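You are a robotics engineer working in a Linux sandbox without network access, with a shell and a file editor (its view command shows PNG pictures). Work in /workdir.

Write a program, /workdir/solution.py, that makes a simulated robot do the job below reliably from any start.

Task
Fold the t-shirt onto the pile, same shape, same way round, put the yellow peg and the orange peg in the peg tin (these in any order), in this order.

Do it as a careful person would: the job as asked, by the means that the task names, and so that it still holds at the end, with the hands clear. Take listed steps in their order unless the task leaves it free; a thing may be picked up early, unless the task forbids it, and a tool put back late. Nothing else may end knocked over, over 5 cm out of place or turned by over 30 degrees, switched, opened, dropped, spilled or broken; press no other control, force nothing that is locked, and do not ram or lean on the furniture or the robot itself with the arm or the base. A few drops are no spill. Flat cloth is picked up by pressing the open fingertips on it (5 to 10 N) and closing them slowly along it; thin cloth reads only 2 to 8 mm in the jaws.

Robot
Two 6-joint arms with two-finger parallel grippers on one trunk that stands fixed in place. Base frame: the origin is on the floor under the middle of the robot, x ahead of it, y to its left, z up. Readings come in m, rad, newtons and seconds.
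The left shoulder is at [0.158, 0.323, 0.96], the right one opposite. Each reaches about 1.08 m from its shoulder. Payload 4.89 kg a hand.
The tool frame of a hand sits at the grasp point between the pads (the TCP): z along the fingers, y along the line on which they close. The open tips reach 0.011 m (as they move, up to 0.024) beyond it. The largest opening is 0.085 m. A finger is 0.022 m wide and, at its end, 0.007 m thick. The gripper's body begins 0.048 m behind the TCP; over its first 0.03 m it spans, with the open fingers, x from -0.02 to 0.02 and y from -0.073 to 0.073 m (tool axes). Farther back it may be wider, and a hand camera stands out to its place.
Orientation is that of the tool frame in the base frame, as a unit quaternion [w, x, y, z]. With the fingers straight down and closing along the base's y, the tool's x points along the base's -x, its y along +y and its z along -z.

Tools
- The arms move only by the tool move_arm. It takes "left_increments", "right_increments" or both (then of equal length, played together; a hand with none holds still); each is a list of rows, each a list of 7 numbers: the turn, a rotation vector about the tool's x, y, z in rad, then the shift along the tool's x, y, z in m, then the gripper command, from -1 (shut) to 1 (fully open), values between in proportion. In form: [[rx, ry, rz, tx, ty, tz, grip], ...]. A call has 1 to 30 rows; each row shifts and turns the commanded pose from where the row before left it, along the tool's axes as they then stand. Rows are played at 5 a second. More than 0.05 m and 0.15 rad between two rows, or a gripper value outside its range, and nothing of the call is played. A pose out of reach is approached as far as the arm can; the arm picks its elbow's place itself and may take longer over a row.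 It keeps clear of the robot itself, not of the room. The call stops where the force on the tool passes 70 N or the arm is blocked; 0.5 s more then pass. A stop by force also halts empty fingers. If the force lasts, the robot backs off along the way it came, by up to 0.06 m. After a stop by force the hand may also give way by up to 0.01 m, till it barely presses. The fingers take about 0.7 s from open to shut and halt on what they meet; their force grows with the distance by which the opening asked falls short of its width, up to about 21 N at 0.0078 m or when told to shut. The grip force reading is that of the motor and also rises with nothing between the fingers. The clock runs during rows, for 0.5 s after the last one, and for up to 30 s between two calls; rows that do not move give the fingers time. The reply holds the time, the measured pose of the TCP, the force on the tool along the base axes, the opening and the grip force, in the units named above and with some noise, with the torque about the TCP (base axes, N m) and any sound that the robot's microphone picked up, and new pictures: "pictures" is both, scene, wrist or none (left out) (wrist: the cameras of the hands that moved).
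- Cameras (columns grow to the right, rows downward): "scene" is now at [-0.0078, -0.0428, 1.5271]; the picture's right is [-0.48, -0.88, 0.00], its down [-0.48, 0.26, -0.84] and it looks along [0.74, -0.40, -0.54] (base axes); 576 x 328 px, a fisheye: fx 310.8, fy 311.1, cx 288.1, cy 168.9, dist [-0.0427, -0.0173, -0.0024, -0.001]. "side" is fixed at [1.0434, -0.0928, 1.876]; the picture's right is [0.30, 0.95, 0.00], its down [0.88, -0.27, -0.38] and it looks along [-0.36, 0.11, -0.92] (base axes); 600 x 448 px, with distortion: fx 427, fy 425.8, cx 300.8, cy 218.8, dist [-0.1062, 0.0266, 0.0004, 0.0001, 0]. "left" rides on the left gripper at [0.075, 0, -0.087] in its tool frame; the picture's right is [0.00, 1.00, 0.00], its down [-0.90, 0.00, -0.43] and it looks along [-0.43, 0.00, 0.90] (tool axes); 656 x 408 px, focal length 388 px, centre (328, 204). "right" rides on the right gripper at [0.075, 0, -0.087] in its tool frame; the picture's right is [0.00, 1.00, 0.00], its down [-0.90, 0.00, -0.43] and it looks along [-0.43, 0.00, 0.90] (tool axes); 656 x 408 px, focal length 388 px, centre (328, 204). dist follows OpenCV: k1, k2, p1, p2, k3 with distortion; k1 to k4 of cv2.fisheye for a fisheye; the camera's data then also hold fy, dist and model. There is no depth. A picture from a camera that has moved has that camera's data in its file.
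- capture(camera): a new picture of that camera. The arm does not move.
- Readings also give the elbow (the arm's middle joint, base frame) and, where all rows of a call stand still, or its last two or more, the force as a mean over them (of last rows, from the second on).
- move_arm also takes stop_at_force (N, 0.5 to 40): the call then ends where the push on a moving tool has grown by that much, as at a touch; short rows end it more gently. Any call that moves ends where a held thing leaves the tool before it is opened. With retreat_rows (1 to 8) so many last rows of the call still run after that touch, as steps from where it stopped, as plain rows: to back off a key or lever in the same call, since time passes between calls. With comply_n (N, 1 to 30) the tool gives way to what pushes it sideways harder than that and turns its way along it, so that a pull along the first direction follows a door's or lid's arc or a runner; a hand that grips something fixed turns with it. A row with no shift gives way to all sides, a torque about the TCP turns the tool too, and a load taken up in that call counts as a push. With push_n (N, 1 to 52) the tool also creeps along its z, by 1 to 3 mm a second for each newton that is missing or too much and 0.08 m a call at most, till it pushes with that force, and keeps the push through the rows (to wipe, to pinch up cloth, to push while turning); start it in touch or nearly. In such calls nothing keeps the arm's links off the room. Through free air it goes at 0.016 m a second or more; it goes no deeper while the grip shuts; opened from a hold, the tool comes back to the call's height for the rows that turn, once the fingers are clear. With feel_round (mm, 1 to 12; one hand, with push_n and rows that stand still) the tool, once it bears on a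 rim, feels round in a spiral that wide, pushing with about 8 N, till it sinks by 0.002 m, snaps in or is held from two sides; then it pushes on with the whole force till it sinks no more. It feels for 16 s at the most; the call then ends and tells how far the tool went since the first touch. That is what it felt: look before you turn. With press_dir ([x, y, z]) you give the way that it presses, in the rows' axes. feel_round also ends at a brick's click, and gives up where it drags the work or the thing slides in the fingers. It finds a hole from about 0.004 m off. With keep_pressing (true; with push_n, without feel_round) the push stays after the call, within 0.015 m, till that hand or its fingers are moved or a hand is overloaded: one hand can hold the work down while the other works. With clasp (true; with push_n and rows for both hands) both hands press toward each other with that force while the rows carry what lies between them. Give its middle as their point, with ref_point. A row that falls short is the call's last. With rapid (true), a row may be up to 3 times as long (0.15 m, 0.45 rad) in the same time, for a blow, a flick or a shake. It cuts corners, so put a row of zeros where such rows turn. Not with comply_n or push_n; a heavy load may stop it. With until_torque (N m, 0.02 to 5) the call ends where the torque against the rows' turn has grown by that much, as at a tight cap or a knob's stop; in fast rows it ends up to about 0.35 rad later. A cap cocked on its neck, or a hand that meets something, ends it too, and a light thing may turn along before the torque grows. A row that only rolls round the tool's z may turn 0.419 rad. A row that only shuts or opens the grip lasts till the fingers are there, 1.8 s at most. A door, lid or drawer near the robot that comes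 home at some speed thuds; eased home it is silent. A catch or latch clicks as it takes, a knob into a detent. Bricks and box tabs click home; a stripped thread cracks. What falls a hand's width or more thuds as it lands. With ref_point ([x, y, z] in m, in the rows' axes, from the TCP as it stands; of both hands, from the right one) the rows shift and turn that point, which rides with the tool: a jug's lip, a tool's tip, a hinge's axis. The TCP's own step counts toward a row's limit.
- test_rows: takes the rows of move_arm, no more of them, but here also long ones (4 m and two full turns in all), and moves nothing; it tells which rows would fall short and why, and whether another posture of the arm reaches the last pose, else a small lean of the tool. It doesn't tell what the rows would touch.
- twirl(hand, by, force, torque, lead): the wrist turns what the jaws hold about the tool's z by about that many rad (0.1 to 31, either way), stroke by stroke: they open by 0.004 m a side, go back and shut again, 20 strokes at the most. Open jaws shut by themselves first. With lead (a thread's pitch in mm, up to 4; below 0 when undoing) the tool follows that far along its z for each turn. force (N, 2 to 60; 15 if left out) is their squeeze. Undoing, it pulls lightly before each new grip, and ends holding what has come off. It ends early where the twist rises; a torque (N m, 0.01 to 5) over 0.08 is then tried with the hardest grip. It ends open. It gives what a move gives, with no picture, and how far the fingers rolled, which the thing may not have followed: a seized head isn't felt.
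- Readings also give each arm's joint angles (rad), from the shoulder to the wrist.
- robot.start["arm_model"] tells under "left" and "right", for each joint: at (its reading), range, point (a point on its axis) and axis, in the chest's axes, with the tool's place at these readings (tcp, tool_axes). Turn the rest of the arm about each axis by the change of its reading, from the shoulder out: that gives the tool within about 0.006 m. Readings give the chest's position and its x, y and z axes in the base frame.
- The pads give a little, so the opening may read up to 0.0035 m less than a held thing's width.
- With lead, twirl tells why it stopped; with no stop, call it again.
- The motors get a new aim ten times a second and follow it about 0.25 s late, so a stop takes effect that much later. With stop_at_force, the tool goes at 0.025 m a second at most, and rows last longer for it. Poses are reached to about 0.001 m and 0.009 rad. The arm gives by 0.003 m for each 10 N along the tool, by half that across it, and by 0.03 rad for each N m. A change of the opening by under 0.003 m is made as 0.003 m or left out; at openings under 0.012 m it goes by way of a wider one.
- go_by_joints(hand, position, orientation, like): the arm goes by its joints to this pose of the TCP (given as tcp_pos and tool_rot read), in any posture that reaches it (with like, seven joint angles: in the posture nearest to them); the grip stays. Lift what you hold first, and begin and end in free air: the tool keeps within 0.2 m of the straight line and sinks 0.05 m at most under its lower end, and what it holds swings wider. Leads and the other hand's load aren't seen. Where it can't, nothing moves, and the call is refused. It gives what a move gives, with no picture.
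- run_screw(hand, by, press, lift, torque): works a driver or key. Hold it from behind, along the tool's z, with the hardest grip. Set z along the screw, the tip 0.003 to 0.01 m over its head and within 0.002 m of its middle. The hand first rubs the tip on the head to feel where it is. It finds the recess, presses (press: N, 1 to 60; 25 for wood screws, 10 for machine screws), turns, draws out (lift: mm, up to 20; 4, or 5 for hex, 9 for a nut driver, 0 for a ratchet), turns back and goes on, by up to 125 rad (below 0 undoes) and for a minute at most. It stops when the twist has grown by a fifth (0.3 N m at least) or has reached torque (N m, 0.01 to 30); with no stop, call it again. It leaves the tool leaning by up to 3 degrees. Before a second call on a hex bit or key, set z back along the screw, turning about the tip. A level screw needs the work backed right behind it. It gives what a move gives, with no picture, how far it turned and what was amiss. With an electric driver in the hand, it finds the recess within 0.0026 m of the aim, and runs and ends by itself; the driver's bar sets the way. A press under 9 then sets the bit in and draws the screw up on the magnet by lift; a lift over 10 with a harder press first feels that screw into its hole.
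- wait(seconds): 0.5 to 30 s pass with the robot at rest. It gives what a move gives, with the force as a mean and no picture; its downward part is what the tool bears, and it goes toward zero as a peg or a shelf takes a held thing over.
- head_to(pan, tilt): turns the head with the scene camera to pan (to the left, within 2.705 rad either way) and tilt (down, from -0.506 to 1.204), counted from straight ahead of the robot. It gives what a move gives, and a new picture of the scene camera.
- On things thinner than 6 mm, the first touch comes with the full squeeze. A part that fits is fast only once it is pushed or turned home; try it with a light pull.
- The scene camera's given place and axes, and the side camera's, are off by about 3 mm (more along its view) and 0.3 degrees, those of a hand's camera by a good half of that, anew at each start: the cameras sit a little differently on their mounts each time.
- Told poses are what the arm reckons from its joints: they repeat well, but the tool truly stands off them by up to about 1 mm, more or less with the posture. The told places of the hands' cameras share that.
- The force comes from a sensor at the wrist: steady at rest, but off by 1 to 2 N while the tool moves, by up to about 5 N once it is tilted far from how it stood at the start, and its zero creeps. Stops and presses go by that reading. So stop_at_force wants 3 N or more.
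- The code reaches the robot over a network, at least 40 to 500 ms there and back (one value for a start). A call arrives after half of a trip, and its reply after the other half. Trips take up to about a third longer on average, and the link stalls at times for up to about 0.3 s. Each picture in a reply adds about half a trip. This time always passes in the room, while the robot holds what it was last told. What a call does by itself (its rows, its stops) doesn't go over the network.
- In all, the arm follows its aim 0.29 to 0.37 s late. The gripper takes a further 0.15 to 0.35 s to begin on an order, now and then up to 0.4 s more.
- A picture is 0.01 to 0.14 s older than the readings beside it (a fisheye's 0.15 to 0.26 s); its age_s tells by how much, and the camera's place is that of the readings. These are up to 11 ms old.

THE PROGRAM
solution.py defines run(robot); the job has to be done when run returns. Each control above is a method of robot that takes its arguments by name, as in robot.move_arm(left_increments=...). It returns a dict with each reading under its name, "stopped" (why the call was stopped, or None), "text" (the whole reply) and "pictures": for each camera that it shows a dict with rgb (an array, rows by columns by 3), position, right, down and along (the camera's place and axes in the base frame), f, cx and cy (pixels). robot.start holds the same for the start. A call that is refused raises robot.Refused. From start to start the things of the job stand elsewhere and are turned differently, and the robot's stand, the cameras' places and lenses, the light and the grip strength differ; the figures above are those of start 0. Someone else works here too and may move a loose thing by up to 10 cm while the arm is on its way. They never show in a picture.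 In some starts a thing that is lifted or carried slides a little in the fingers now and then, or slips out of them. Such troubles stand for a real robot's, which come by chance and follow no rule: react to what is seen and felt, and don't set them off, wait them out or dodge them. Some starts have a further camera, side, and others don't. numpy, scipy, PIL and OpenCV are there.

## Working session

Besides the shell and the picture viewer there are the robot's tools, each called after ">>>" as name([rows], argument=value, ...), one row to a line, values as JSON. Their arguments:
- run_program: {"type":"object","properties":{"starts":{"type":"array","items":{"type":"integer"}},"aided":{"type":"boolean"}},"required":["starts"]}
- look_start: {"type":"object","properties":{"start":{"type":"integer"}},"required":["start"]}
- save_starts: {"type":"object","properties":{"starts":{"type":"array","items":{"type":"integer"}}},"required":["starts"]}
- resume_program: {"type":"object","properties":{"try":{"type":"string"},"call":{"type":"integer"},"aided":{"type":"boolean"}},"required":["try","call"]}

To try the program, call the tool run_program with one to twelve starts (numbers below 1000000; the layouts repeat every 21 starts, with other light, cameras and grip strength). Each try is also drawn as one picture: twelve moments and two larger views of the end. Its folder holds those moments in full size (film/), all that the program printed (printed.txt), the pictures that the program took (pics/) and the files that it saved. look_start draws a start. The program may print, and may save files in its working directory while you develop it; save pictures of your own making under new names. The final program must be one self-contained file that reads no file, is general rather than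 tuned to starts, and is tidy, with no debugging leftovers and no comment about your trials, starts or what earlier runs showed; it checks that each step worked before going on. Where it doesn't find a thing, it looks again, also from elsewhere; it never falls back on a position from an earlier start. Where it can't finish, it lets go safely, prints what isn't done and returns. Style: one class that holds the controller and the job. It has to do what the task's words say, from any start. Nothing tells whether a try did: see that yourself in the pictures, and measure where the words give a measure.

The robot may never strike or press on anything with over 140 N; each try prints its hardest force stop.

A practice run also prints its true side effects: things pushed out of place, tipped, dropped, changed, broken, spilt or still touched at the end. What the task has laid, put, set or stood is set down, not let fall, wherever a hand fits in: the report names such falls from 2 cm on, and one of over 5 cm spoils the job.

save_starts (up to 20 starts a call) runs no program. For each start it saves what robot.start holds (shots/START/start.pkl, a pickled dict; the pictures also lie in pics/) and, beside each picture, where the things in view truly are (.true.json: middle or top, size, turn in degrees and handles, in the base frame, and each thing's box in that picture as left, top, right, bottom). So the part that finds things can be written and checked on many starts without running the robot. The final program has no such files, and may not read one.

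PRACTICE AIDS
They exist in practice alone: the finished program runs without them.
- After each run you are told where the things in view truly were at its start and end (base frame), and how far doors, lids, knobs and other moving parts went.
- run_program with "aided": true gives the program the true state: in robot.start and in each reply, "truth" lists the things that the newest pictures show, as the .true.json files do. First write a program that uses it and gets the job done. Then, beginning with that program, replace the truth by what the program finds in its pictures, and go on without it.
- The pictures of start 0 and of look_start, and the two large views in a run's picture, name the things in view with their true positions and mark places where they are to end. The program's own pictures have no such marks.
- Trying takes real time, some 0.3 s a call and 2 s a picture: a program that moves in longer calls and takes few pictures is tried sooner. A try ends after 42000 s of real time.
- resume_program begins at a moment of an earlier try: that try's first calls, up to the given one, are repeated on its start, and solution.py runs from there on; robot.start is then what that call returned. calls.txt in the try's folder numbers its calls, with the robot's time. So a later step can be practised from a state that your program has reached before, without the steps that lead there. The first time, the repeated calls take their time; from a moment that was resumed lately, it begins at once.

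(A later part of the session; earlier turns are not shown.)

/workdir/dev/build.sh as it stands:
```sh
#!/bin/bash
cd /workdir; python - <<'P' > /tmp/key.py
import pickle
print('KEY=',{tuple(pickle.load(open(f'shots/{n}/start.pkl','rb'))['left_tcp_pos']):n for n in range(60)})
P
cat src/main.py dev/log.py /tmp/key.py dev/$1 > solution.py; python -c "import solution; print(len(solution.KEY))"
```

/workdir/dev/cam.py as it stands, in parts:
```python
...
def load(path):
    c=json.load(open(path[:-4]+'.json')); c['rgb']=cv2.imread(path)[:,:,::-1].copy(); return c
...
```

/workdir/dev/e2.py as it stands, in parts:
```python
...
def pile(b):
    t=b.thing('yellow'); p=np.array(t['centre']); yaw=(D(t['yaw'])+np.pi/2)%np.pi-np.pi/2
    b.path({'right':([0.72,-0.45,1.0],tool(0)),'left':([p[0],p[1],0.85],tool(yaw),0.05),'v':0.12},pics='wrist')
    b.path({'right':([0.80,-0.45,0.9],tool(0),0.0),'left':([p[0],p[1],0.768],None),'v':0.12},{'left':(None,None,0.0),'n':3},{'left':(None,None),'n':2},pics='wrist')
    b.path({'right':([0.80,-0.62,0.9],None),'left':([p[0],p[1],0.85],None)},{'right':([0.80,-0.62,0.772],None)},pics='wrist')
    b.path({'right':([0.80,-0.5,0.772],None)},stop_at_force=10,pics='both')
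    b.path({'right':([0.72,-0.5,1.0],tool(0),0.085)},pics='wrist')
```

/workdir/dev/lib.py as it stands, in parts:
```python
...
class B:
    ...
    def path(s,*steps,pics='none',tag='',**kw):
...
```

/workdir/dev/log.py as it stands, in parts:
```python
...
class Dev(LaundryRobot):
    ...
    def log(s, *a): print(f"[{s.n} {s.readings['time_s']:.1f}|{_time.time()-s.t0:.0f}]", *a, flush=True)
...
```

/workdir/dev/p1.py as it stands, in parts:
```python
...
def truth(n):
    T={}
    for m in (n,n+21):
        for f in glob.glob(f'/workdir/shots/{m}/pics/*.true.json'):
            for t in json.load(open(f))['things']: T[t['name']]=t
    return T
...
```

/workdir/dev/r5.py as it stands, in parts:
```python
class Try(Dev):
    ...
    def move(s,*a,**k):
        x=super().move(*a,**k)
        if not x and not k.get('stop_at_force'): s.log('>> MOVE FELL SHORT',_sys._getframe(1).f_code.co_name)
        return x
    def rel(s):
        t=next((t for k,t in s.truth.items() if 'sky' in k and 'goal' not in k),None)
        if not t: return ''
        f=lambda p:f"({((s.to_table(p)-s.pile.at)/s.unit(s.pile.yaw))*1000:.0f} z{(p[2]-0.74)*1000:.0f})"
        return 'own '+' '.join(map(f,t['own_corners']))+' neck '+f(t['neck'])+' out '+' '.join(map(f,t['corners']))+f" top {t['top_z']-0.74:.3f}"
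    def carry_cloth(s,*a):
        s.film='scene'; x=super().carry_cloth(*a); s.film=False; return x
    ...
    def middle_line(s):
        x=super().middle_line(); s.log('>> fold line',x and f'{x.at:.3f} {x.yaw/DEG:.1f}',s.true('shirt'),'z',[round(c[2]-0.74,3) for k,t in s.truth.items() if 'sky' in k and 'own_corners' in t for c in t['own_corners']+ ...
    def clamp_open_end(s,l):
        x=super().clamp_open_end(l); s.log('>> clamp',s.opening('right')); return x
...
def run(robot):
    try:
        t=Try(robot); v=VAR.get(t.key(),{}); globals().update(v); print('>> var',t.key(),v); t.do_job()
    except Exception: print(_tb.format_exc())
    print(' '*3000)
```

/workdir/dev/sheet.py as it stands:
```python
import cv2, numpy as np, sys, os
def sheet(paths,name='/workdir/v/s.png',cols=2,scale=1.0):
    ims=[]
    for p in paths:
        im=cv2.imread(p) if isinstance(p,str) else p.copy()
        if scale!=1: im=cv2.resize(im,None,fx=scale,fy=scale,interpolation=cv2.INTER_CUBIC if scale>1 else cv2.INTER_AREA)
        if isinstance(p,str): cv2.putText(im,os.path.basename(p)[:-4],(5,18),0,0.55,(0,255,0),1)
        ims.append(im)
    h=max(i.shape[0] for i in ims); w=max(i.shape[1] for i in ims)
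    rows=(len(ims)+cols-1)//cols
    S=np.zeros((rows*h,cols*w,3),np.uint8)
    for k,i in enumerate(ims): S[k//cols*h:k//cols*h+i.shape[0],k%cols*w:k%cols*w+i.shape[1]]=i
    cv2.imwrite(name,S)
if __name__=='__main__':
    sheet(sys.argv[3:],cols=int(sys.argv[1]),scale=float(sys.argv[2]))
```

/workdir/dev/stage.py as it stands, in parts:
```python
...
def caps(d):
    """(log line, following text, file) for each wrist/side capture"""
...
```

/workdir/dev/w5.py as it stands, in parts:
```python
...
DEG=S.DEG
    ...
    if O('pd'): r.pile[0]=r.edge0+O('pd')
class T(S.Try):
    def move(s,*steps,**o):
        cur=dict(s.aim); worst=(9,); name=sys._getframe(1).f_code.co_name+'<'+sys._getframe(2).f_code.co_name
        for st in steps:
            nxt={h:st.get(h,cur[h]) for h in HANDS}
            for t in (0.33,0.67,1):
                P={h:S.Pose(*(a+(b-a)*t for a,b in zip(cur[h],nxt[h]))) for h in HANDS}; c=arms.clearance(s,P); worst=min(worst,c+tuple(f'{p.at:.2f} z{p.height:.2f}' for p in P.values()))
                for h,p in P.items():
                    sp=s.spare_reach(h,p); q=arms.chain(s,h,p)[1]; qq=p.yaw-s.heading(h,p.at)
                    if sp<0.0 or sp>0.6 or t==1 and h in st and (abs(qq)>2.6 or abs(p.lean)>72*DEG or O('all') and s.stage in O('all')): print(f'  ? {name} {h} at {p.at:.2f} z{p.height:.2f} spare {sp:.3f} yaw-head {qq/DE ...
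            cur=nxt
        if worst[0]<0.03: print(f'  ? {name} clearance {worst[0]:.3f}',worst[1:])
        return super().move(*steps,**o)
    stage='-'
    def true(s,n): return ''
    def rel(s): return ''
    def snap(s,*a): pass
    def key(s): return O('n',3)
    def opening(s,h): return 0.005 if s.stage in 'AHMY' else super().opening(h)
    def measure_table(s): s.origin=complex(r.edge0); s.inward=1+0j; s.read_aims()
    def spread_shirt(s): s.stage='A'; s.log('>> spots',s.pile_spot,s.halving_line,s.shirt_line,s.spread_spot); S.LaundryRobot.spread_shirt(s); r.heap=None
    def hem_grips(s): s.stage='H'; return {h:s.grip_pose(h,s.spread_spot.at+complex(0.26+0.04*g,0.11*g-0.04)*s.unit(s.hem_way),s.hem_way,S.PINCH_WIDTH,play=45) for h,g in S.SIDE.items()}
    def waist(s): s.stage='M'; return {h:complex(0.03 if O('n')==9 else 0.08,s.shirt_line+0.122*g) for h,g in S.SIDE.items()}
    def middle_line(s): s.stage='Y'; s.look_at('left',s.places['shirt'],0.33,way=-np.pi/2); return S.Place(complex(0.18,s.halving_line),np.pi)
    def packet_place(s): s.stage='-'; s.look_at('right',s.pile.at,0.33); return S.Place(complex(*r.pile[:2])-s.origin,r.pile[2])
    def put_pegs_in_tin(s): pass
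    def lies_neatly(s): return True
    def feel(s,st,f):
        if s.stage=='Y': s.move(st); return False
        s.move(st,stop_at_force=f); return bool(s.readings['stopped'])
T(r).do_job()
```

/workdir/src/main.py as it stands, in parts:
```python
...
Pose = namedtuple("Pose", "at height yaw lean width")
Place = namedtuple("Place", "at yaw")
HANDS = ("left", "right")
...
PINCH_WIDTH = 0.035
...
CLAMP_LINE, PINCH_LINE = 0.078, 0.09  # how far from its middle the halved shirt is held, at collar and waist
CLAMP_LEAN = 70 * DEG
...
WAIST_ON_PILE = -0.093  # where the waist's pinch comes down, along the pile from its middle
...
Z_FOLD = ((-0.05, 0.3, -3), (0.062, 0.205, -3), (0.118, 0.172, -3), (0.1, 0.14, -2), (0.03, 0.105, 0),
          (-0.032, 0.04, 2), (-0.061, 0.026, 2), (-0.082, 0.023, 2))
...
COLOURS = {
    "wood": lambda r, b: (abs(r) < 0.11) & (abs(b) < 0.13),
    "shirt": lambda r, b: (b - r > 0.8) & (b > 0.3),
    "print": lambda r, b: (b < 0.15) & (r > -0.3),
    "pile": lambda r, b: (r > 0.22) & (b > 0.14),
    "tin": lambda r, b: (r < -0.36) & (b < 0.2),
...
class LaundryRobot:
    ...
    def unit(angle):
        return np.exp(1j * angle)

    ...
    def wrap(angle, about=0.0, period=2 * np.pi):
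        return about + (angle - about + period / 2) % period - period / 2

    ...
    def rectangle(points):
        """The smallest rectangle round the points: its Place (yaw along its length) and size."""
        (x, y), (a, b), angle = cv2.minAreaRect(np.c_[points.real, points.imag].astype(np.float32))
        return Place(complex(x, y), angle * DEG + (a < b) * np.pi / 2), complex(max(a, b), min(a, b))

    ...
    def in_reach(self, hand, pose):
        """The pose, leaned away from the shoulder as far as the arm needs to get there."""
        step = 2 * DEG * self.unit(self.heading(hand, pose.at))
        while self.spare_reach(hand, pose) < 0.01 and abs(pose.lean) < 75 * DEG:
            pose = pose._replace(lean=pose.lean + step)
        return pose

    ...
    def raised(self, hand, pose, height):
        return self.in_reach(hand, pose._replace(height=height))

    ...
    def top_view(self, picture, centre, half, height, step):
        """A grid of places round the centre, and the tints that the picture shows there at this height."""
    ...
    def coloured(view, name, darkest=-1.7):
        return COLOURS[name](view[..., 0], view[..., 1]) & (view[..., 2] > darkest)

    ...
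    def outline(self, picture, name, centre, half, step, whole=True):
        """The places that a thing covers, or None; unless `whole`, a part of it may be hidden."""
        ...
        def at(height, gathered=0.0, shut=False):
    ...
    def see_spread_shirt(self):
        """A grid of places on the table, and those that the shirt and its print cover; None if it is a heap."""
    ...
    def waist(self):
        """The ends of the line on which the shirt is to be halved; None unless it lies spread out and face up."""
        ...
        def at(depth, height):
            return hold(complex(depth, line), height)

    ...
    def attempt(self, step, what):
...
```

```bash
cd /workdir; cat > dev/wa.py <<'P'
import sys,re,glob; sys.path[:0]=['/workdir/dev','/workdir/src']
import numpy as np, main as S
from cam import load; from stage import caps
class T(S.LaundryRobot):
    def __init__(s): s.table_z=0.74; s.places={}
    def nearer_hand(s,*a): return 'left'
    def look_at(s,*a,**k): return s.pic
for d in sorted(glob.glob('/workdir/runs/'+sys.argv[1])):
    X=open(d+'/printed.txt').read(); c=[x for x in caps(d) if 'see_spread_shirt' in x[0]]
    w=re.findall(r'>> waist \(array\(\[ *(\S+?) *([+-]\S+j), *(\S+?) *([+-]\S+j) *\]',X)
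    if not w: continue
    org,inw=re.findall(r'>> table \((\S+)\) (\S+)',X)[-1]; t=T(); t.origin=complex(org); t.inward=np.exp(1j*np.radians(float(inw)))
    l,r=complex(w[-1][0]+w[-1][1]),complex(w[-1][2]+w[-1][3]); t.places['shirt']=(l+r)/2
    t.pic={k:np.array(v) if isinstance(v,list) else v for k,v in load(c[-1][2]).items()}
    e=t.waist(); g,cl,disc=t.see_spread_shirt(); span=(l-r); down=span/abs(span)/1j
    print(d[-11:],e and f"{e['left']:.3f} {e['right']:.3f}",disc.sum(),f"{((l+r)/2+S.HEM_HALF*down-g[disc].mean())/down-0.28:.3f}" if disc.sum() else '', f"{np.angle(down)/S.DEG:.0f} {abs(span):.3f}")
P
python dev/wa.py '01[56]_*' 2>&1 | tail -30
```

```text
015_start41 0.078+0.111j 0.085-0.135j 558 -0.001+0.002j 2 0.247
015_start42 0.077+0.227j 0.096-0.030j 590 -0.001-0.006j 4 0.259
015_start43 0.083+0.105j 0.085-0.149j 618 -0.000-0.002j 0 0.254
015_start46 0.080+0.236j 0.092-0.010j 613 -0.001+0.005j 3 0.247
015_start47 0.084+0.213j 0.087-0.035j 596 -0.001-0.003j 1 0.249
015_start48 0.080+0.219j 0.089-0.047j 600 0.002-0.003j 2 0.263
015_start49 0.080+0.159j 0.092-0.101j 594 0.000+0.002j 3 0.260
015_start55 0.080+0.307j 0.086+0.047j 545 -0.001-0.001j 1 0.259
015_start56 0.078+0.105j 0.084-0.148j 580 0.002+0.001j 1 0.253
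015_start57 0.081+0.232j 0.090-0.026j 577 0.000-0.004j 2 0.258
015_start59 0.081+0.224j 0.097-0.027j 601 0.001+0.004j 4 0.253
016_start60 0.077+0.095j 0.089-0.153j 602 -0.003-0.001j 3 0.248
016_start61 0.081+0.104j 0.086-0.131j 574 -0.000+0.005j 1 0.235
016_start65 0.073+0.088j 0.092-0.169j 549 0.002-0.006j 4 0.257
016_start66 0.080+0.213j 0.092-0.034j 587 0.000-0.003j 3 0.246
016_start71 0.073+0.139j 0.092-0.101j 542 -0.001-0.005j 5 0.242
016_start73 0.079+0.093j 0.086-0.156j 570 -0.000+0.007j 2 0.248
016_start74 0.079+0.136j 0.088-0.100j 574 -0.001-0.007j 2 0.236
016_start75 0.081+0.102j 0.084-0.152j 580 0.001+0.000j 1 0.254
016_start79 0.075+0.162j 0.092-0.090j 576 -0.001-0.005j 4 0.251
016_start93 0.036+0.428j 0.028+0.164j 0  -2 0.264
```

```bash
cd /workdir; python - <<'P'
s=open('dev/r5.py').read()
i=s.index('VAR={}')
extra='''
import json as _json
def variant(x):
    a,b,c,d,e,f,g,h,i=x
    P=np.array([[*p,0.0] for p in Z_FOLD])
    P[1:4,1]+=0.012*a; P[2:4,0]+=0.015*b; P[1:4,3]+=0.018*c; P[0:4,2]+=6*d; P[4,1]+=0.02*e; P[1,0]+=0.02*g
    P[4:6,1]+=0.012*h; P[4:6,3]-=0.012*h; P[4:6,2]+=4*i
    return P,(0.048 if f<=0 else 0.03)
class Exp(Try):
    def fold_onto_pile(self):
        waist, lies = self.middle_line()
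        clamp = Place(waist - 1j * CLAMP_LINE * self.unit(lies), lies)
        pinch = Pose(waist + (0.02 - 1j * PINCH_LINE) * self.unit(lies), 0.0, lies - np.pi, 0j, PINCH_WIDTH)
        if not (self.clamp_open_end(clamp) and self.pinch({"left": pinch})):
            return False
        start = self.aim["left"].at
        span = (self.aim["right"].at - start) / self.unit(lies) + 0.002
        yaw = self.wrap(self.pile.yaw, 1.5 * np.pi)
        def hold(at, height, way, part=1.0, tilt=0.0):
            collar = self.unit(way)
            sp=span-(abs(span)-np.sqrt(abs(span)**2-tilt**2))
            return {"left": self.in_reach("left", Pose(at, height, way - np.pi, part * (15 + 15j) * DEG * collar, 0.0)),
                    "right": self.in_reach("right", Pose(at + sp * collar, height+tilt, way - 1.5 * np.pi, -CLAMP_LEAN * collar, 0.0))}
        def path(x):
            P,stride=variant(x)
            return [{**hold(self.pile.at + complex(WAIST_ON_PILE, a) * self.unit(yaw), self.pile_height + h, yaw + t * DEG,1.0,k),'stride':stride} for a,h,t,k in P]
        over=self.pile.at + complex(WAIST_ON_PILE, Z_FOLD[0][0]) * self.unit(yaw); turned=yaw+Z_FOLD[0][2]*DEG
        lift = [hold(start + part * (over - start), height, lies + part * (turned - lies), part)
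                for part, height in ((0.0, 0.12), (0.2, 0.27), (0.45, 0.36), (0.72, 0.37), (1.0, 0.37))]
        if not self.carry_cloth(*lift, {"rows": 2}):
            return False
        rng=np.random.default_rng(self.key()); N=NLAY
        X=rng.choice([-1,1],(N//2,9))*(rng.random((N//2,9))<0.8); X=np.r_[X,-X]; rng.shuffle(X)
        X=[np.zeros(9),*X,np.zeros(9)] if N else [np.zeros(9)]
        for k,x in enumerate(X):
            if k: self.move(hold(over-0.02j*self.unit(yaw),0.2,turned),hold(over,0.39,turned),hold(over,0.37,turned),{'rows':3})
            self.film='both'; self.move(*path(x)); self.film=False
            t=next((t for n,t in self.truth.items() if 'sky' in n and 'goal' not in n),None)
            self.log('>> LAY',k,list(map(int,x)),self.rel(),self.opening('left'),self.opening('right'))
            print('JSON',_json.dumps(dict(k=k,x=list(map(int,x)),t=t,pile=[self.pile.at.real,self.pile.at.imag,yaw],o=[self.origin.real,self.origin.imag,np.angle(self.inward)]),default=lambda o:np.asarray(o).tolist()))
            if not all(map(self.holds_cloth,HANDS)): break
        left, right = (self.aim[hand] for hand in HANDS)
        left, right = left._replace(width=PINCH_WIDTH), right._replace(width=0.02)
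        drawn = right._replace(at=right.at + 0.06 * self.unit(yaw), height=right.height + 0.01)
        self.move({"left": left, "right": right, "rows": 2}, {"rows": 2}, {"left": self.raised("left", left, 0.15), "right": drawn})
        self.log(f'>> final pile {self.pile.at:.4f} {self.pile.yaw:.4f} {self.origin:.4f} {self.inward:.4f}')
        return True
    def do_job(s): s.attempt(s.fold_shirt,'fold')
NLAY=12
'''
s=s[:i]+extra+s[i:].replace('t=Try(robot)','t=Exp(robot)')
open('dev/r6.py','w').write(s)
P
bash dev/build.sh r6.py; sed 's/class T(S.Try)/class T(S.Exp)/' dev/w5.py > dev/w6.py; for n in 9 13 3; do timeout 150 python dev/w6.py "n=$n" 2>&1 | grep -E "\?|Traceback|Error|Not done|LAY 13" | uniq | cut -c1-200 | head -12; done; python - <<'P'
import pickle,json,glob
print([ (n) for n in range(42) if 'side' in pickle.load(open(f'/workdir/shots/{n}/start.pkl','rb'))['pictures']])
P
```

```text
60
  ? carry_cloth<carry_cloth right at 0.01+0.28j z0.24 spare 0.254 yaw-head -153 q6 -140 lean 0+0j
  ? carry_cloth<carry_cloth right at -0.06+0.28j z0.26 spare 0.268 yaw-head -159 q6 -146 lean 0+0j
  ? carry_cloth<carry_cloth right at -0.06+0.28j z0.19 spare 0.304 yaw-head -159 q6 -146 lean 0+0j
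  ? carry_cloth<carry_cloth right at -0.00+0.28j z0.14 spare 0.304 yaw-head -154 q6 -141 lean 0+0j
  ? clamp_open_end<clamp_open_end right at -0.07+0.48j z0.14 spare 0.186 yaw-head -165 q6 -159 lean 70-0j
  ? clamp_open_end<clamp_open_end right at -0.07+0.48j z-0.02 spare 0.160 yaw-head -165 q6 -159 lean 70-0j
  ? clamp_open_end<clamp_open_end right at -0.02+0.48j z-0.02 spare 0.151 yaw-head -161 q6 -150 lean 70-0j
  ? clamp_open_end<clamp_open_end right at 0.01+0.48j z-0.02 spare 0.145 yaw-head -160 q6 -145 lean 70-0j
  ? feel<clamp_open_end right at 0.01+0.48j z0.05 spare 0.162 yaw-head -160 q6 -145 lean 70-0j
  ? clamp_open_end<clamp_open_end right at 0.00+0.48j z0.01 spare 0.159 yaw-head -160 q6 -149 lean 70-0j
  ? carry_cloth<carry_cloth right at 0.00+0.48j z0.12 spare 0.178 yaw-head -160 q6 -149 lean 70-0j
  ? carry_cloth<carry_cloth clearance 0.023 ('fore', 'w3', '0.16+0.49j z0.12', '0.00+0.48j z0.12')
  ? fold_onto_pile<<genexpr> right at 0.26-0.21j z0.18 spare 0.016 yaw-head -16 q6 10 lean 12+72j
[123 271.4|20] >> LAY 13 [0, 0, 0, 0, 0, 0, 0, 0, 0]  0.005 0.005
Not done: fold, as the pile is nowhere to be seen.
[0, 1, 2, 3, 4, 5, 6, 7, 8, 9, 10, 11, 12, 13, 14, 15, 16, 17, 18, 19, 20, 21, 22, 23, 24, 25, 26, 27, 28, 29, 30, 31, 32, 33, 34, 35, 36, 37, 38, 39, 40, 41]
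```

```bash
cd /workdir; timeout 150 python dev/w6.py "n=3" 2>&1 | cut -c1-200 | head -40
```

```text
[1 1.1|0] move_arm rest<survey<survey 2 R l: 0.460+0.420j z0.300 F[0 0 0] o0.085 r: 0.460-0.420j z0.300 F[0 0 0] o0.085
[2 2.1|0] head_to scene_picture<survey<survey  
[3 3.1|0] head_to scene_picture<survey<survey  
[3 3.1|1] >> table (0.7059750562396249+7.373792853088341e-05j) 0.005984449510152676 [-0.705  0.685]
[3 3.1|1] >> survey shirt 0.192-0.092j 
[3 3.1|1] >> survey pile 0.214-0.432j 
[3 3.1|1] >> survey tin 0.079+0.292j 
[3 3.1|1] >> survey yellow peg 0.156+0.451j 
[3 3.1|1] >> survey orange peg 0.195+0.265j 
[4 4.8|1] move_arm look_at<look_at<inspect 5 R l: -0.240+0.420j z0.300 F[0 0 0] o0.085 r: 0.124-0.431j z0.310 F[0 0 0] o0.085
[5 4.8|1] capture look_at<look_at<inspect right 
[6 6.7|1] move_arm touch<measure_pile<measure_pile 6 R l: -0.240+0.420j z0.300 F[0 0 0] o0.085 r: 0.184-0.430j z0.070 F[0 0 0] o0.0
[7 7.8|1] move_arm feel<touch<measure_pile 2  r: 0.184-0.430j z0.042 F[0 0 0] o0.0
[7 7.8|1] >> pile 0.224-0.430j 0.0 size 0.240+0.196j h 0.0420 
[8 9.9|1] move_arm look_at<look_at<inspect 7 R l: 0.054+0.297j z0.200 F[0 0 0] o0.085 r: -0.240-0.420j z0.300 F[0 0 0] o0.085
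[9 9.9|1] capture look_at<look_at<inspect left 
[9 9.9|1] >> tin 0.090+0.293j 75 size 0.143+0.097j 
[10 11.2|1] move_arm look_at<look_at<inspect 3 R l: 0.130+0.450j z0.200 F[0 0 0] o0.085 r: -0.240-0.420j z0.300 F[0 0 0] o0.085
[11 11.2|1] capture look_at<look_at<inspect left 
[11 11.2|1] >> yellow peg 0.165+0.451j -65 
[12 13.5|1] move_arm carry<move_peg<move_peg 8 R l: 0.165+0.451j z0.004 F[0 0 0] o0.042 r: -0.240-0.420j z0.300 F[0 0 0] o0.085
[13 15.2|1] move_arm moved_with_it<carry<move_peg 5  l: 0.165+0.451j z0.004 F[0 0 0] o0.0156
[14 18.3|1] move_arm moved_with_it<carry<move_peg 12  l: 0.210+0.470j z0.038 F[0 0 0] o0.0156
[15 19.2|1] move_arm feel<carry<move_peg 1  l: 0.210+0.470j z0.003 F[0 0 0] o0.0156
[16 21.1|1] move_arm carry<move_peg<move_peg 6  l: 0.210+0.470j z0.090 F[0 0 0] o0.027
[16 21.1|1] >> moved yellow peg 0.165+0.451j -> 0.210+0.470j True
[17 22.6|1] move_arm look_at<look_at<inspect 4 R l: 0.169+0.269j z0.200 F[0 0 0] o0.085 r: -0.240-0.420j z0.300 F[0 0 0] o0.085
[18 22.6|2] capture look_at<look_at<inspect left 
[18 22.6|2] >> orange peg 0.202+0.266j -40 
[19 24.5|2] move_arm carry<move_peg<move_peg 6 R l: 0.202+0.266j z0.004 F[0 0 0] o0.042 r: -0.240-0.420j z0.300 F[0 0 0] o0.085
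[20 26.2|2] move_arm moved_with_it<carry<move_peg 5  l: 0.202+0.266j z0.004 F[0 0 0] o0.0156
[21 28.5|2] move_arm moved_with_it<carry<move_peg 8  l: 0.290+0.400j z0.038 F[0 0 0] o0.0156
[22 29.4|2] move_arm feel<carry<move_peg 1  l: 0.290+0.400j z0.003 F[0 0 0] o0.0156
[23 31.3|2] move_arm carry<move_peg<move_peg 6  l: 0.290+0.400j z0.090 F[0 0 0] o0.027
[23 31.3|2] >> moved orange peg 0.202+0.266j -> 0.290+0.400j True
[24 33.0|2] move_arm look_at<look_at<inspect 5 R l: 0.065+0.298j z0.200 F[0 0 0] o0.085 r: -0.240-0.420j z0.300 F[0 0 0] o0.085
[25 33.0|2] capture look_at<look_at<inspect left 
[25 33.0|2] >> tin 0.091+0.293j 75 size 0.143+0.096j 
[26 34.1|2] move_arm look_at<look_at<inspect 2  l: 0.065+0.298j z0.200 F[0 0 0] o0.085 r: -0.240-0.420j z0.300 F[0 0 0] o0.085
[27 34.1|2] capture look_at<look_at<inspect left 
```

```bash
cd /workdir; timeout 150 python dev/w6.py "n=3" 2>&1 | cut -c1-200 | grep -n -E ">>|Not done|look_at" | sed -n 22,70p
```

```text
37:[25 33.0|4] capture look_at<look_at<inspect left 
38:[25 33.0|4] >> tin 0.091+0.293j 75 size 0.143+0.096j 
39:[26 34.1|5] move_arm look_at<look_at<inspect 2  l: 0.065+0.298j z0.200 F[0 0 0] o0.085 r: -0.240-0.420j z0.300 F[0 0 0] o0.085
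40:[27 34.1|5] capture look_at<look_at<inspect left 
41:[27 34.1|5] >> tin 0.091+0.293j 75 size 0.143+0.096j 
47:[33 45.3|6] move_arm look_at<look_at<inspect 3 R l: 0.064+0.430j z0.200 F[0 0 0] o0.085 r: -0.240-0.420j z0.300 F[0 0 0] o0.085
48:[34 45.3|6] capture look_at<look_at<inspect left 
49:[34 45.3|6] >> tin 0.090+0.429j 0 size 0.144+0.091j 
50:[34 45.3|6] >> spots Place(at=(0.11066213186031641-0.19500000000001227j), yaw=np.float64(-1.6756205302624279)) 0.15523161694329687 0.12523161694329688 Place(at=0.07989701653355656j, yaw=np.float64(0.0
51:[35 47.0|6] move_arm look_at<look_at<inspect 5 R l: -0.240+0.420j z0.300 F[0 0 0] o0.005 r: 0.108-0.125j z0.310 F[0 0 0] o0.005
52:[36 47.0|6] capture look_at<look_at<inspect right 
55:[38 49.1|6] >> mismatch 0.00000
66:[48 76.3|7] >> straight True 
72:[53 89.4|8] >> halved True
73:[54 91.5|8] move_arm look_at<look_at<inspect 7 R l: -0.240+0.420j z0.300 F[0 0 0] o0.005 r: 0.134-0.429j z0.310 F[0 0 0] o0.005
74:[55 91.5|8] capture look_at<look_at<inspect right 
75:[55 91.5|8] >> see pile 0.224-0.430j 0.0 
76:[55 91.5|9] >> push 0.224-0.430j 0 -> 0.206-0.223j 1 diff 0.19 dir 90
79:[58 99.0|9] move_arm look_at<look_at<inspect 7 R l: -0.240+0.420j z0.300 F[0 0 0] o0.005 r: 0.118-0.243j z0.310 F[0 0 0] o0.005
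80:[59 99.0|9] capture look_at<look_at<inspect right 
81:[59 99.0|9] >> see pile 0.210-0.229j 1.2 
82:[59 99.0|10] >> push 0.210-0.229j 1 -> 0.124-0.559j -32 diff 0.16 dir -90
85:[62 107.7|10] move_arm look_at<look_at<inspect 7 R l: -0.240+0.420j z0.300 F[0 0 0] o0.005 r: 0.035-0.543j z0.310 F[0 0 0] o0.005
86:[63 107.7|11] capture look_at<look_at<inspect right 
89:[66 111.7|11] move_arm look_at<look_at<sightings 5 R l: -0.240+0.420j z0.300 F[0 0 0] o0.005 r: 0.088-0.532j z0.420 F[0 0 0] o0.005
90:[67 111.7|11] capture look_at<look_at<sightings right 
91:[68 113.0|11] move_arm look_at<look_at<inspect 3 R l: -0.240+0.420j z0.300 F[0 0 0] o0.005 r: 0.038-0.536j z0.310 F[0 0 0] o0.005
92:[69 113.0|11] capture look_at<look_at<inspect right 
93:[70 114.5|11] move_arm look_at<look_at<sightings 4 R l: -0.240+0.420j z0.300 F[0 0 0] o0.005 r: 0.088-0.317j z0.420 F[0 0 0] o0.005
94:[71 114.5|11] capture look_at<look_at<sightings right 
95:[72 115.8|11] move_arm look_at<look_at<sightings 3 R l: -0.240+0.420j z0.300 F[0 0 0] o0.005 r: 0.072-0.109j z0.420 F[0 0 0] o0.005
96:[73 115.8|11] capture look_at<look_at<sightings right 
97:[74 117.5|11] move_arm look_at<look_at<sightings 5 R l: 0.090+0.258j z0.420 F[0 0 0] o0.005 r: -0.240-0.420j z0.300 F[0 0 0] o0.005
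98:[75 117.5|11] capture look_at<look_at<sightings left 
99:[76 118.8|12] move_arm look_at<look_at<sightings 3 R l: 0.087+0.474j z0.420 F[0 0 0] o0.005 r: -0.240-0.420j z0.300 F[0 0 0] o0.005
100:[77 118.8|12] capture look_at<look_at<sightings left 
101:Not done: fold, as the pile is nowhere to be seen.
```

```bash
cd /workdir; sed -e 's/^T(r).do_job()/class U(T):\n    k=0\n    def look_at(s,*a,**k):\n        p=super().look_at(*a,**k); import cv2; cv2.imwrite(f"v\/f{s.n}.png",p["rgb"][:,:,::-1]); return p\nU(r).do_job()/' dev/w6.py > dev/w7.py; timeout 150 python dev/w7.py "n=3" >/dev/null 2>&1; python - <<'P'
import sys; sys.path.insert(0,'/workdir/dev')
from sheet import sheet; import cv2
sheet([cv2.imread(f'/workdir/v/f{n}.png') for n in (59,63,67,69)],cols=2)
P
```

```text
(no output)
```

View /workdir/v/s.png

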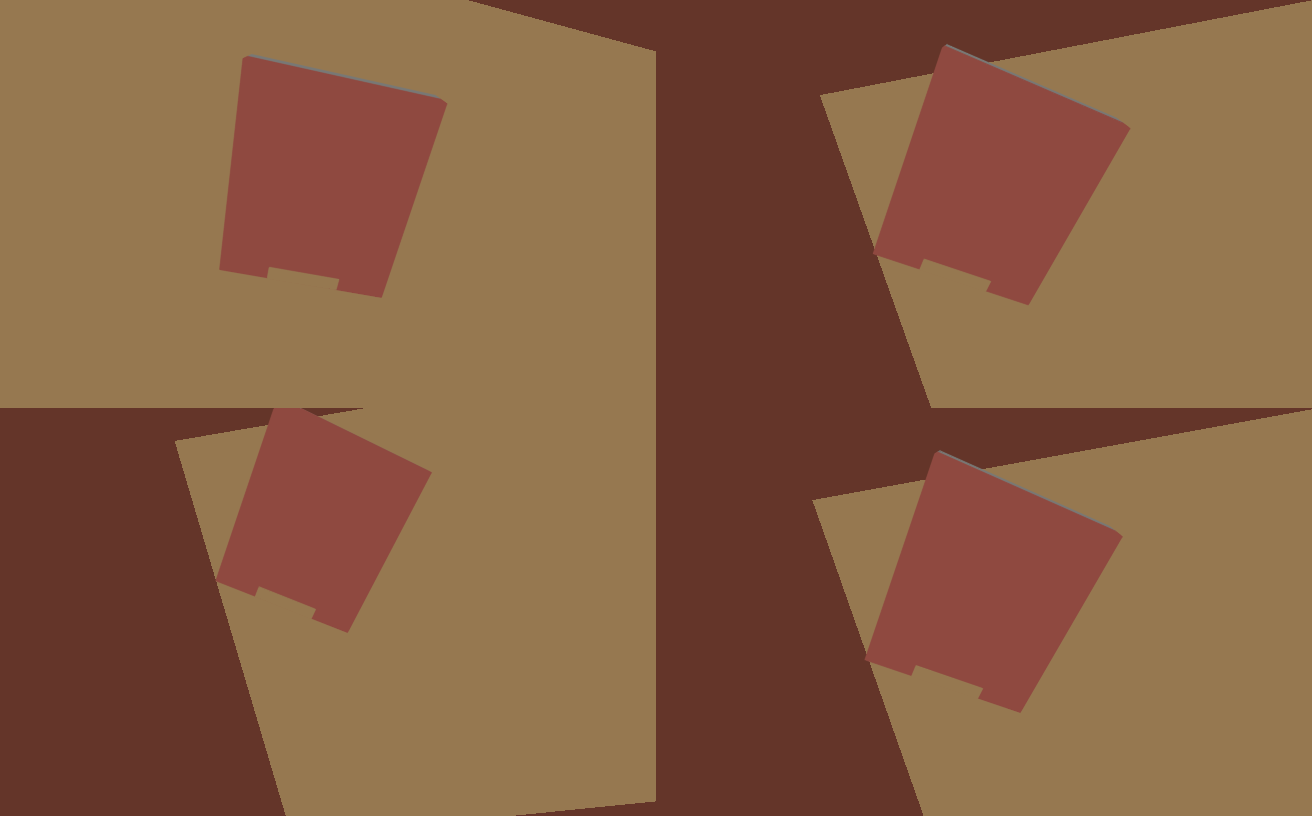

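```bash
cd /workdir; cat > dev/fl.py <<'P'
import sys,re,glob; sys.path[:0]=['/workdir/dev','/workdir/src']
import numpy as np, main as S
from cam import load; from stage import caps
class T(S.LaundryRobot):
    def __init__(s): s.table_z=0.74; s.places={}
for d in sorted(glob.glob('/workdir/runs/'+sys.argv[1])):
    X=open(d+'/printed.txt').read(); c=[x for x in caps(d) if '>> see pile' in x[1]]
    if not c: continue
    org,inw=re.findall(r'>> table \((\S+)\) (\S+)',X)[-1]; t=T(); t.origin=complex(org); t.inward=np.exp(1j*np.radians(float(inw)))
    t.table_ends=tuple(map(float,re.search(r'>> table \S+ \S+ \[ *(\S+) +(\S+) *\]',X).groups()))
    at=complex(c[-1][1].split()[5]); at0=complex(c[0][1].split()[5])
    p={k:np.array(v) if isinstance(v,list) else v for k,v in load(c[-1][2]).items()}
    g,v=t.top_view(p,at,0.36,0.0,0.003); fl=(g.real<-0.02)&(v[...,2]>-5)&(g.imag<at.imag+0.1); pl=abs(g-at)<0.05
    print(d[-11:],f'{at0:.2f}',t.table_ends,'floor',np.percentile(v[fl],[10,50,90],axis=0).T.round(2).tolist(),f"{t.coloured(v,'pile')[fl].mean():.2f}",'pile',np.median(v[pl],axis=0).round(2))
P
python dev/fl.py '01[56]_*' 2>&1 | sed 's/0000000[0-9]*//g; s/9999999[0-9]*//g' | cut -c1-220
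```

```text
015_start41 0.27-0.57j (-0.885, 0.52) floor [[0.17, 0.24, 0.27], [0.12, 0.15, 0.18], [-1.06, -0.82, -0.66]] 0.47 pile [ 0.5   0.27 -0.63]
015_start42 0.23-0.58j (-0.955, 0.455) floor [[0.18, 0.26, 0.29], [0.11, 0.14, 0.18], [-1.01, -0.79, -0.69]] 0.40 pile [ 0.51  0.26 -0.77]
015_start43 0.18-0.53j (-0.905, 0.505) floor [[0.16, 0.24, 0.27], [0.12, 0.15, 0.18], [-0.84, -0.6, -0.5]] 0.48 pile [ 0.5   0.27 -0.62]
015_start46 0.20-0.45j (-0.75, 0.66) floor [[0.18, 0.25, 0.3], [0.1, 0.15, 0.2], [-0.89, -0.66, -0.56]] 0.46 pile [ 0.52  0.27 -0.66]
015_start47 0.21-0.46j (-0.795, 0.605) floor [[0.19, 0.26, 0.29], [0.1, 0.14, 0.17], [-0.91, -0.68, -0.6]] 0.35 pile [ 0.5   0.27 -0.67]
015_start48 0.25-0.53j (-0.845, 0.555) floor [[0.17, 0.24, 0.27], [0.11, 0.14, 0.17], [-0.89, -0.63, -0.53]] 0.36 pile [ 0.5   0.26 -0.67]
015_start49 0.24-0.53j (-0.9, 0.505) floor [[0.17, 0.25, 0.28], [0.11, 0.15, 0.18], [-1.01, -0.73, -0.64]] 0.48 pile [ 0.5   0.26 -0.68]
015_start55 0.19-0.47j (-0.785, 0.615) floor [[0.19, 0.25, 0.29], [0.1, 0.14, 0.17], [-0.93, -0.67, -0.59]] 0.34 pile [ 0.51  0.25 -0.78]
015_start56 0.20-0.42j (-0.74, 0.665) floor [[0.17, 0.25, 0.28], [0.13, 0.16, 0.2], [-1.03, -0.74, -0.63]] 0.54 pile [ 0.51  0.28 -0.59]
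015_start57 0.18-0.58j (-0.945, 0.475) floor [[0.18, 0.25, 0.28], [0.13, 0.16, 0.19], [-0.98, -0.74, -0.65]] 0.61 pile [ 0.51  0.26 -0.74]
015_start59 0.23-0.38j (-0.75, 0.665) floor [[0.18, 0.25, 0.29], [0.12, 0.16, 0.19], [-0.89, -0.67, -0.58]] 0.60 pile [ 0.52  0.27 -0.61]
016_start60 0.25-0.47j (-0.85, 0.555) floor [[0.17, 0.23, 0.26], [0.14, 0.16, 0.19], [-0.83, -0.56, -0.48]] 0.57 pile [ 0.49  0.27 -0.59]
016_start61 0.22-0.59j (-0.905, 0.51) floor [[0.18, 0.25, 0.29], [0.11, 0.15, 0.19], [-1.03, -0.78, -0.66]] 0.47 pile [ 0.51  0.27 -0.65]
016_start65 0.23-0.57j (-0.945, 0.465) floor [[0.19, 0.26, 0.29], [0.12, 0.14, 0.17], [-0.91, -0.67, -0.59]] 0.38 pile [ 0.51  0.27 -0.69]
016_start66 0.22-0.42j (-0.74, 0.65) floor [[0.17, 0.25, 0.29], [0.1, 0.14, 0.18], [-0.88, -0.65, -0.57]] 0.39 pile [ 0.5   0.27 -0.62]
016_start71 0.18-0.56j (-0.91, 0.505) floor [[0.2, 0.26, 0.29], [0.11, 0.15, 0.18], [-0.97, -0.72, -0.62]] 0.46 pile [ 0.51  0.26 -0.68]
016_start73 0.23-0.44j (-0.74, 0.655) floor [[0.16, 0.24, 0.27], [0.14, 0.17, 0.2], [-0.88, -0.62, -0.51]] 0.64 pile [ 0.5   0.27 -0.6 ]
016_start74 0.21-0.46j (-0.78, 0.605) floor [[0.17, 0.24, 0.28], [0.12, 0.15, 0.18], [-0.99, -0.69, -0.61]] 0.46 pile [ 0.5   0.26 -0.61]
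016_start75 0.23-0.42j (-0.745, 0.66) floor [[0.17, 0.24, 0.27], [0.14, 0.16, 0.19], [-0.95, -0.66, -0.58]] 0.61 pile [ 0.51  0.27 -0.62]
016_start76 0.19-0.47j (-0.805, 0.605) floor [[0.18, 0.25, 0.28], [0.1, 0.14, 0.17], [-1.01, -0.76, -0.67]] 0.32 pile [ 0.5   0.26 -0.77]
016_start79 0.18-0.60j (-0.94, 0.47) floor [[0.2, 0.26, 0.29], [0.11, 0.14, 0.17], [-1.03, -0.79, -0.67]] 0.34 pile [ 0.52  0.26 -0.77]
016_start93 0.19-0.34j (-0.56, 0.75) floor [[0.23, 0.27, 0.3], [0.1, 0.13, 0.16], [-0.92, -0.77, -0.67]] 0.24 pile [ 0.51  0.26 -0.73]
```

```bash
cd /workdir; cat > dev/fl2.py <<'P'
import sys,re,glob,pickle; sys.path[:0]=['/workdir/dev','/workdir/src']
import numpy as np, main as S
from cam import load; from stage import caps
class T(S.LaundryRobot):
    def __init__(s): s.table_z=0.74; s.places={}
for d in sorted(glob.glob('/workdir/runs/'+sys.argv[1])):
    X=open(d+'/printed.txt').read(); c=[x for x in caps(d) if '>> see pile' in x[1]]
    if not c: continue
    org,inw=re.findall(r'>> table \((\S+)\) (\S+)',X)[-1]; t=T(); t.origin=complex(org); t.inward=np.exp(1j*np.radians(float(inw)))
    t.table_ends=tuple(map(float,re.search(r'>> table \S+ \S+ \[ *(\S+) +(\S+) *\]',X).groups()))
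    out=[]
    for cc in (c[0],c[-1]):
        at=complex(cc[1].split()[5]); p={k:np.array(v) if isinstance(v,list) else v for k,v in load(cc[2]).items()}; R=[]
        for th in (0.22,0.33):
            S.COLOURS['pile']=lambda r,b:(r>th)&(b>0.14); R.append(t.rectangle(t.outline(p,'pile',at,0.36,0.0015)))
        out.append(f"{(R[1][0].at-R[0][0].at)*1000:.1f} {(R[1][0].yaw-R[0][0].yaw)/S.DEG:.1f} size {R[0][1]*1000:.0f} {R[1][1]*1000:.0f}")
    p={k:np.array(v) if isinstance(v,list) else v for k,v in load(sorted(glob.glob(d+'/pics/*scene.png'))[2]).items()}; A=[]
    for th in (0.22,0.33):
        S.COLOURS['pile']=lambda r,b:(r>th)&(b>0.14); o=t.outline(p,'pile',0.3+1j*np.mean(t.table_ends),0.9,0.003,False); A.append(None if o is None else round(len(o)*9e-6,4))
    print(d[-11:],' | '.join(out),A)
P
python dev/fl2.py '01[56]_*' 2>&1 | cut -c1-220
```

```text
015_start41 -0.5+1.8j -1.4 size 219+181j 218+181j | 0.1-0.6j 0.0 size 219+186j 218+185j [0.0275, None]
015_start42 -0.9+1.6j -1.7 size 219+179j 216+178j | -3.4+1.0j 2.6 size 219+183j 217+184j [0.0331, None]
015_start43 0.6-0.7j 1.0 size 219+182j 220+180j | -0.3-0.5j 0.0 size 221+188j 220+187j [0.0339, None]
015_start46 -0.3+1.0j -0.9 size 218+180j 217+179j | 0.1-0.5j 0.0 size 219+186j 218+186j [0.0355, None]
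015_start47 0.3+0.1j 0.3 size 219+182j 218+181j | 0.3-0.5j 0.0 size 220+187j 219+186j [0.0349, None]
015_start48 0.4+0.1j 0.0 size 221+184j 220+183j | 0.0-0.8j 0.0 size 222+189j 220+186j [0.0336, None]
015_start49 0.5-0.5j 0.6 size 218+179j 218+178j | 0.1-0.5j 0.0 size 218+184j 217+184j [0.0348, None]
015_start55 0.1+0.2j -0.1 size 220+183j 220+182j | 0.0-0.7j 0.0 size 220+186j 219+186j [0.0348, None]
015_start56 -0.4+0.9j -0.7 size 223+182j 221+181j | 0.8-0.4j -0.8 size 223+189j 221+188j [0.0363, 0.0332]
015_start57 0.2-0.1j 0.2 size 218+181j 218+179j | 0.4-0.7j 0.0 size 219+186j 218+185j [0.0303, None]
015_start59 0.6+0.1j -0.0 size 218+181j 217+181j | -0.0-0.2j 0.0 size 219+186j 218+186j [0.0359, None]
016_start60 0.3-0.9j 0.8 size 217+181j 217+179j | -0.4-0.5j 0.0 size 219+186j 218+185j [0.0352, None]
016_start61 -1.0+1.3j -1.2 size 218+180j 216+179j | 0.0-0.6j 0.0 size 218+187j 217+185j [0.0296, None]
016_start65 -0.0+0.0j -180.0 size 219+180j 219+180j | -0.7-0.2j 0.0 size 220+189j 220+187j [0.0288, None]
016_start66 0.2+0.2j -0.3 size 217+179j 216+179j | 3.4-2.0j -2.6 size 217+186j 218+182j [0.0344, None]
016_start71 0.3-0.2j 0.2 size 218+181j 218+180j | 1.6-0.9j -1.6 size 219+186j 220+184j [0.0302, None]
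016_start73 -0.4+0.6j -0.4 size 220+180j 218+179j | -0.1-0.5j -0.1 size 220+186j 219+186j [0.0358, 0.0322]
016_start74 0.4+0.1j 0.4 size 219+183j 219+181j | 0.1-0.4j -0.0 size 221+187j 220+187j [0.0342, None]
016_start75 0.2-0.1j 0.0 size 219+182j 218+182j | -0.0+0.0j 0.0 size 219+186j 219+186j [0.0353, 0.0299]
016_start76 0.2+0.3j 0.0 size 220+181j 219+180j | 0.0-0.2j 0.0 size 219+186j 218+186j [0.036, None]
016_start79 -0.0+0.5j -0.0 size 223+182j 222+182j | -0.2-0.5j 0.0 size 222+189j 221+188j [0.0215, None]
016_start93 -0.3-0.6j 0.4 size 220+183j 220+182j | 0.1-0.4j -0.0 size 220+188j 220+188j [None, None]
```

```bash
cd /workdir; python - <<'P'
import re,glob,numpy as np
for d in sorted(glob.glob('runs/01[35]_*')):
    X=open(d+'/printed.txt').read()
    a=X.split('>> fold line')[0]
    m=re.findall(r'>> see pile (\S+) (\S+) true (\S+) (\S+)',a)
    if not m: continue
    o=[]
    for at,y,tat,ty in m:
        e=(complex(at)-complex(tat))/np.exp(1j*np.radians(float(y))); o.append(f"{e*1000:.0f} {(float(y)-float(ty)+45)%90-45:+.1f}")
    print(d[-11:],' | '.join(o))
P
grep -E ">> (see pile|pile|packet|final|fold line|clamp)" runs/016_start60/printed.txt | cut -c1-150; grep -A12 "truly" runs/016_start60/*.txt | grep -i -E "red|white|sky" | cut -c1-400 | head
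```

```text
/013_start0 -0-4j +1.4 | 1-3j +2.2 | 0+0j +0.0 | -0+1j -0.4 | 1+4j -1.0
013_start10 -2+1j +1.4 | 2+2j +1.0 | 3+2j +2.2 | -2+0j +0.0 | -3-0j +0.6
013_start13 -6-0j +1.9 | -5-0j +0.3 | -4-1j +0.3 | -2-2j +0.1 | 1-3j +1.0
013_start15 -5+0j +0.7 | -5-0j -0.2 | -2+0j -1.4 | 0-1j +0.8
013_start19 -4-5j +2.0 | -4-5j +2.0 | 1+1j -0.1 | 2+1j +0.1
013_start20 -3+1j +0.4 | -4+1j +0.0 | -3-1j +0.9 | -2-1j +1.0
/013_start3 2+0j +0.3 | 2+0j -0.5 | 1+6j -2.0 | -1+4j +0.2
013_start35 -4-2j +1.6 | -6-2j +0.9 | 6-2j +1.4 | -0-2j +1.0 | 0-0j +0.2
013_start37 -1+0j +1.8 | -4+0j +0.7 | -3+1j +2.2 | -3-0j +0.9
/013_start6 -5+1j +0.2 | -5+1j -0.3 | -4+1j +1.1 | -6-0j -0.1 | -3+1j -0.5 | -2-1j +0.7
/013_start7 -2+3j -0.2 | -2+2j -0.3 | -3+1j +0.3 | -3+1j +0.3
015_start41 -2+0j +0.7 | -4+1j -0.2 | -3+2j +0.0 | -3+2j -0.1
015_start42 -2-2j +2.4 | -3-1j +2.0 | -4+1j +0.0 | -4+2j +0.3 | -3+0j +0.6
015_start43 -3+1j -0.1 | -3+1j +1.1 | -2-0j -0.1 | -1+1j +0.2
015_start46 -3-1j +0.7 | -4-2j +0.7 | -1+0j +0.1 | -1+1j +1.0 | 1+1j +0.8
015_start47 -1+0j -0.5 | -1-3j +0.8 | -1+1j -0.6 | 0+2j -0.5 | -0+2j +1.3
015_start48 -3-0j +0.2 | -2-1j +1.0 | -3-0j -0.4 | -3+1j -0.3 | -1-0j +0.1 | -1+1j +0.0
015_start49 -3+3j +1.6 | -4+2j +0.8 | -3+2j -1.0 | -4-1j +0.6
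015_start55 -1-2j +1.0 | -1-1j +1.3 | -1+2j +0.4 | -0+1j +0.9 | 0+3j +0.0
015_start56 -1-2j +1.6 | -2-0j +1.0 | 6-1j +1.6 | -2+1j +0.7 | -2+1j +0.3
015_start57 -3+0j +0.7 | -4+0j +0.0 | -1-0j +0.5 | -1-0j +0.6
015_start59 -2+2j -0.1 | -1+2j +0.0 | -2+2j +1.0 | -2+2j +0.5 | -4+2j +0.3 | -3+4j +0.7 | -2+0j +1.0
[12 25.5|72] >> pile 0.253-0.475j -8.4 size 0.218+0.180j h 0.0404 
[57 120.3|2035] >> see pile 0.253-0.475j -8.1 
[61 128.5|2059] >> see pile 0.269-0.357j -7.2 
[65 138.5|2092] >> see pile 0.094-0.581j -90.0 
[69 147.7|2119] >> see pile 0.110-0.343j -95.7 
[71 149.9|2125] >> fold line 0.176+0.004j 181.0  z []
[75 160.1|2241] >> clamp 0.0052
[82 189.4|3291] >> final pile 0.1100-0.3430j -1.6705 0.5996-0.0003j 1.0000-0.0005j
[84 191.7|3308] >> packet 0.106-0.327j 86  | red  white 
[88 200.6|3442] >> packet 0.179-0.620j 142  | red  white 
[88 200.6|3442] >> see pile 0.195-0.626j -39.9 
[92 208.7|3541] >> packet 0.231-0.480j 179  | red  white 
[92 208.7|3541] >> see pile 0.247-0.475j -2.1 
```

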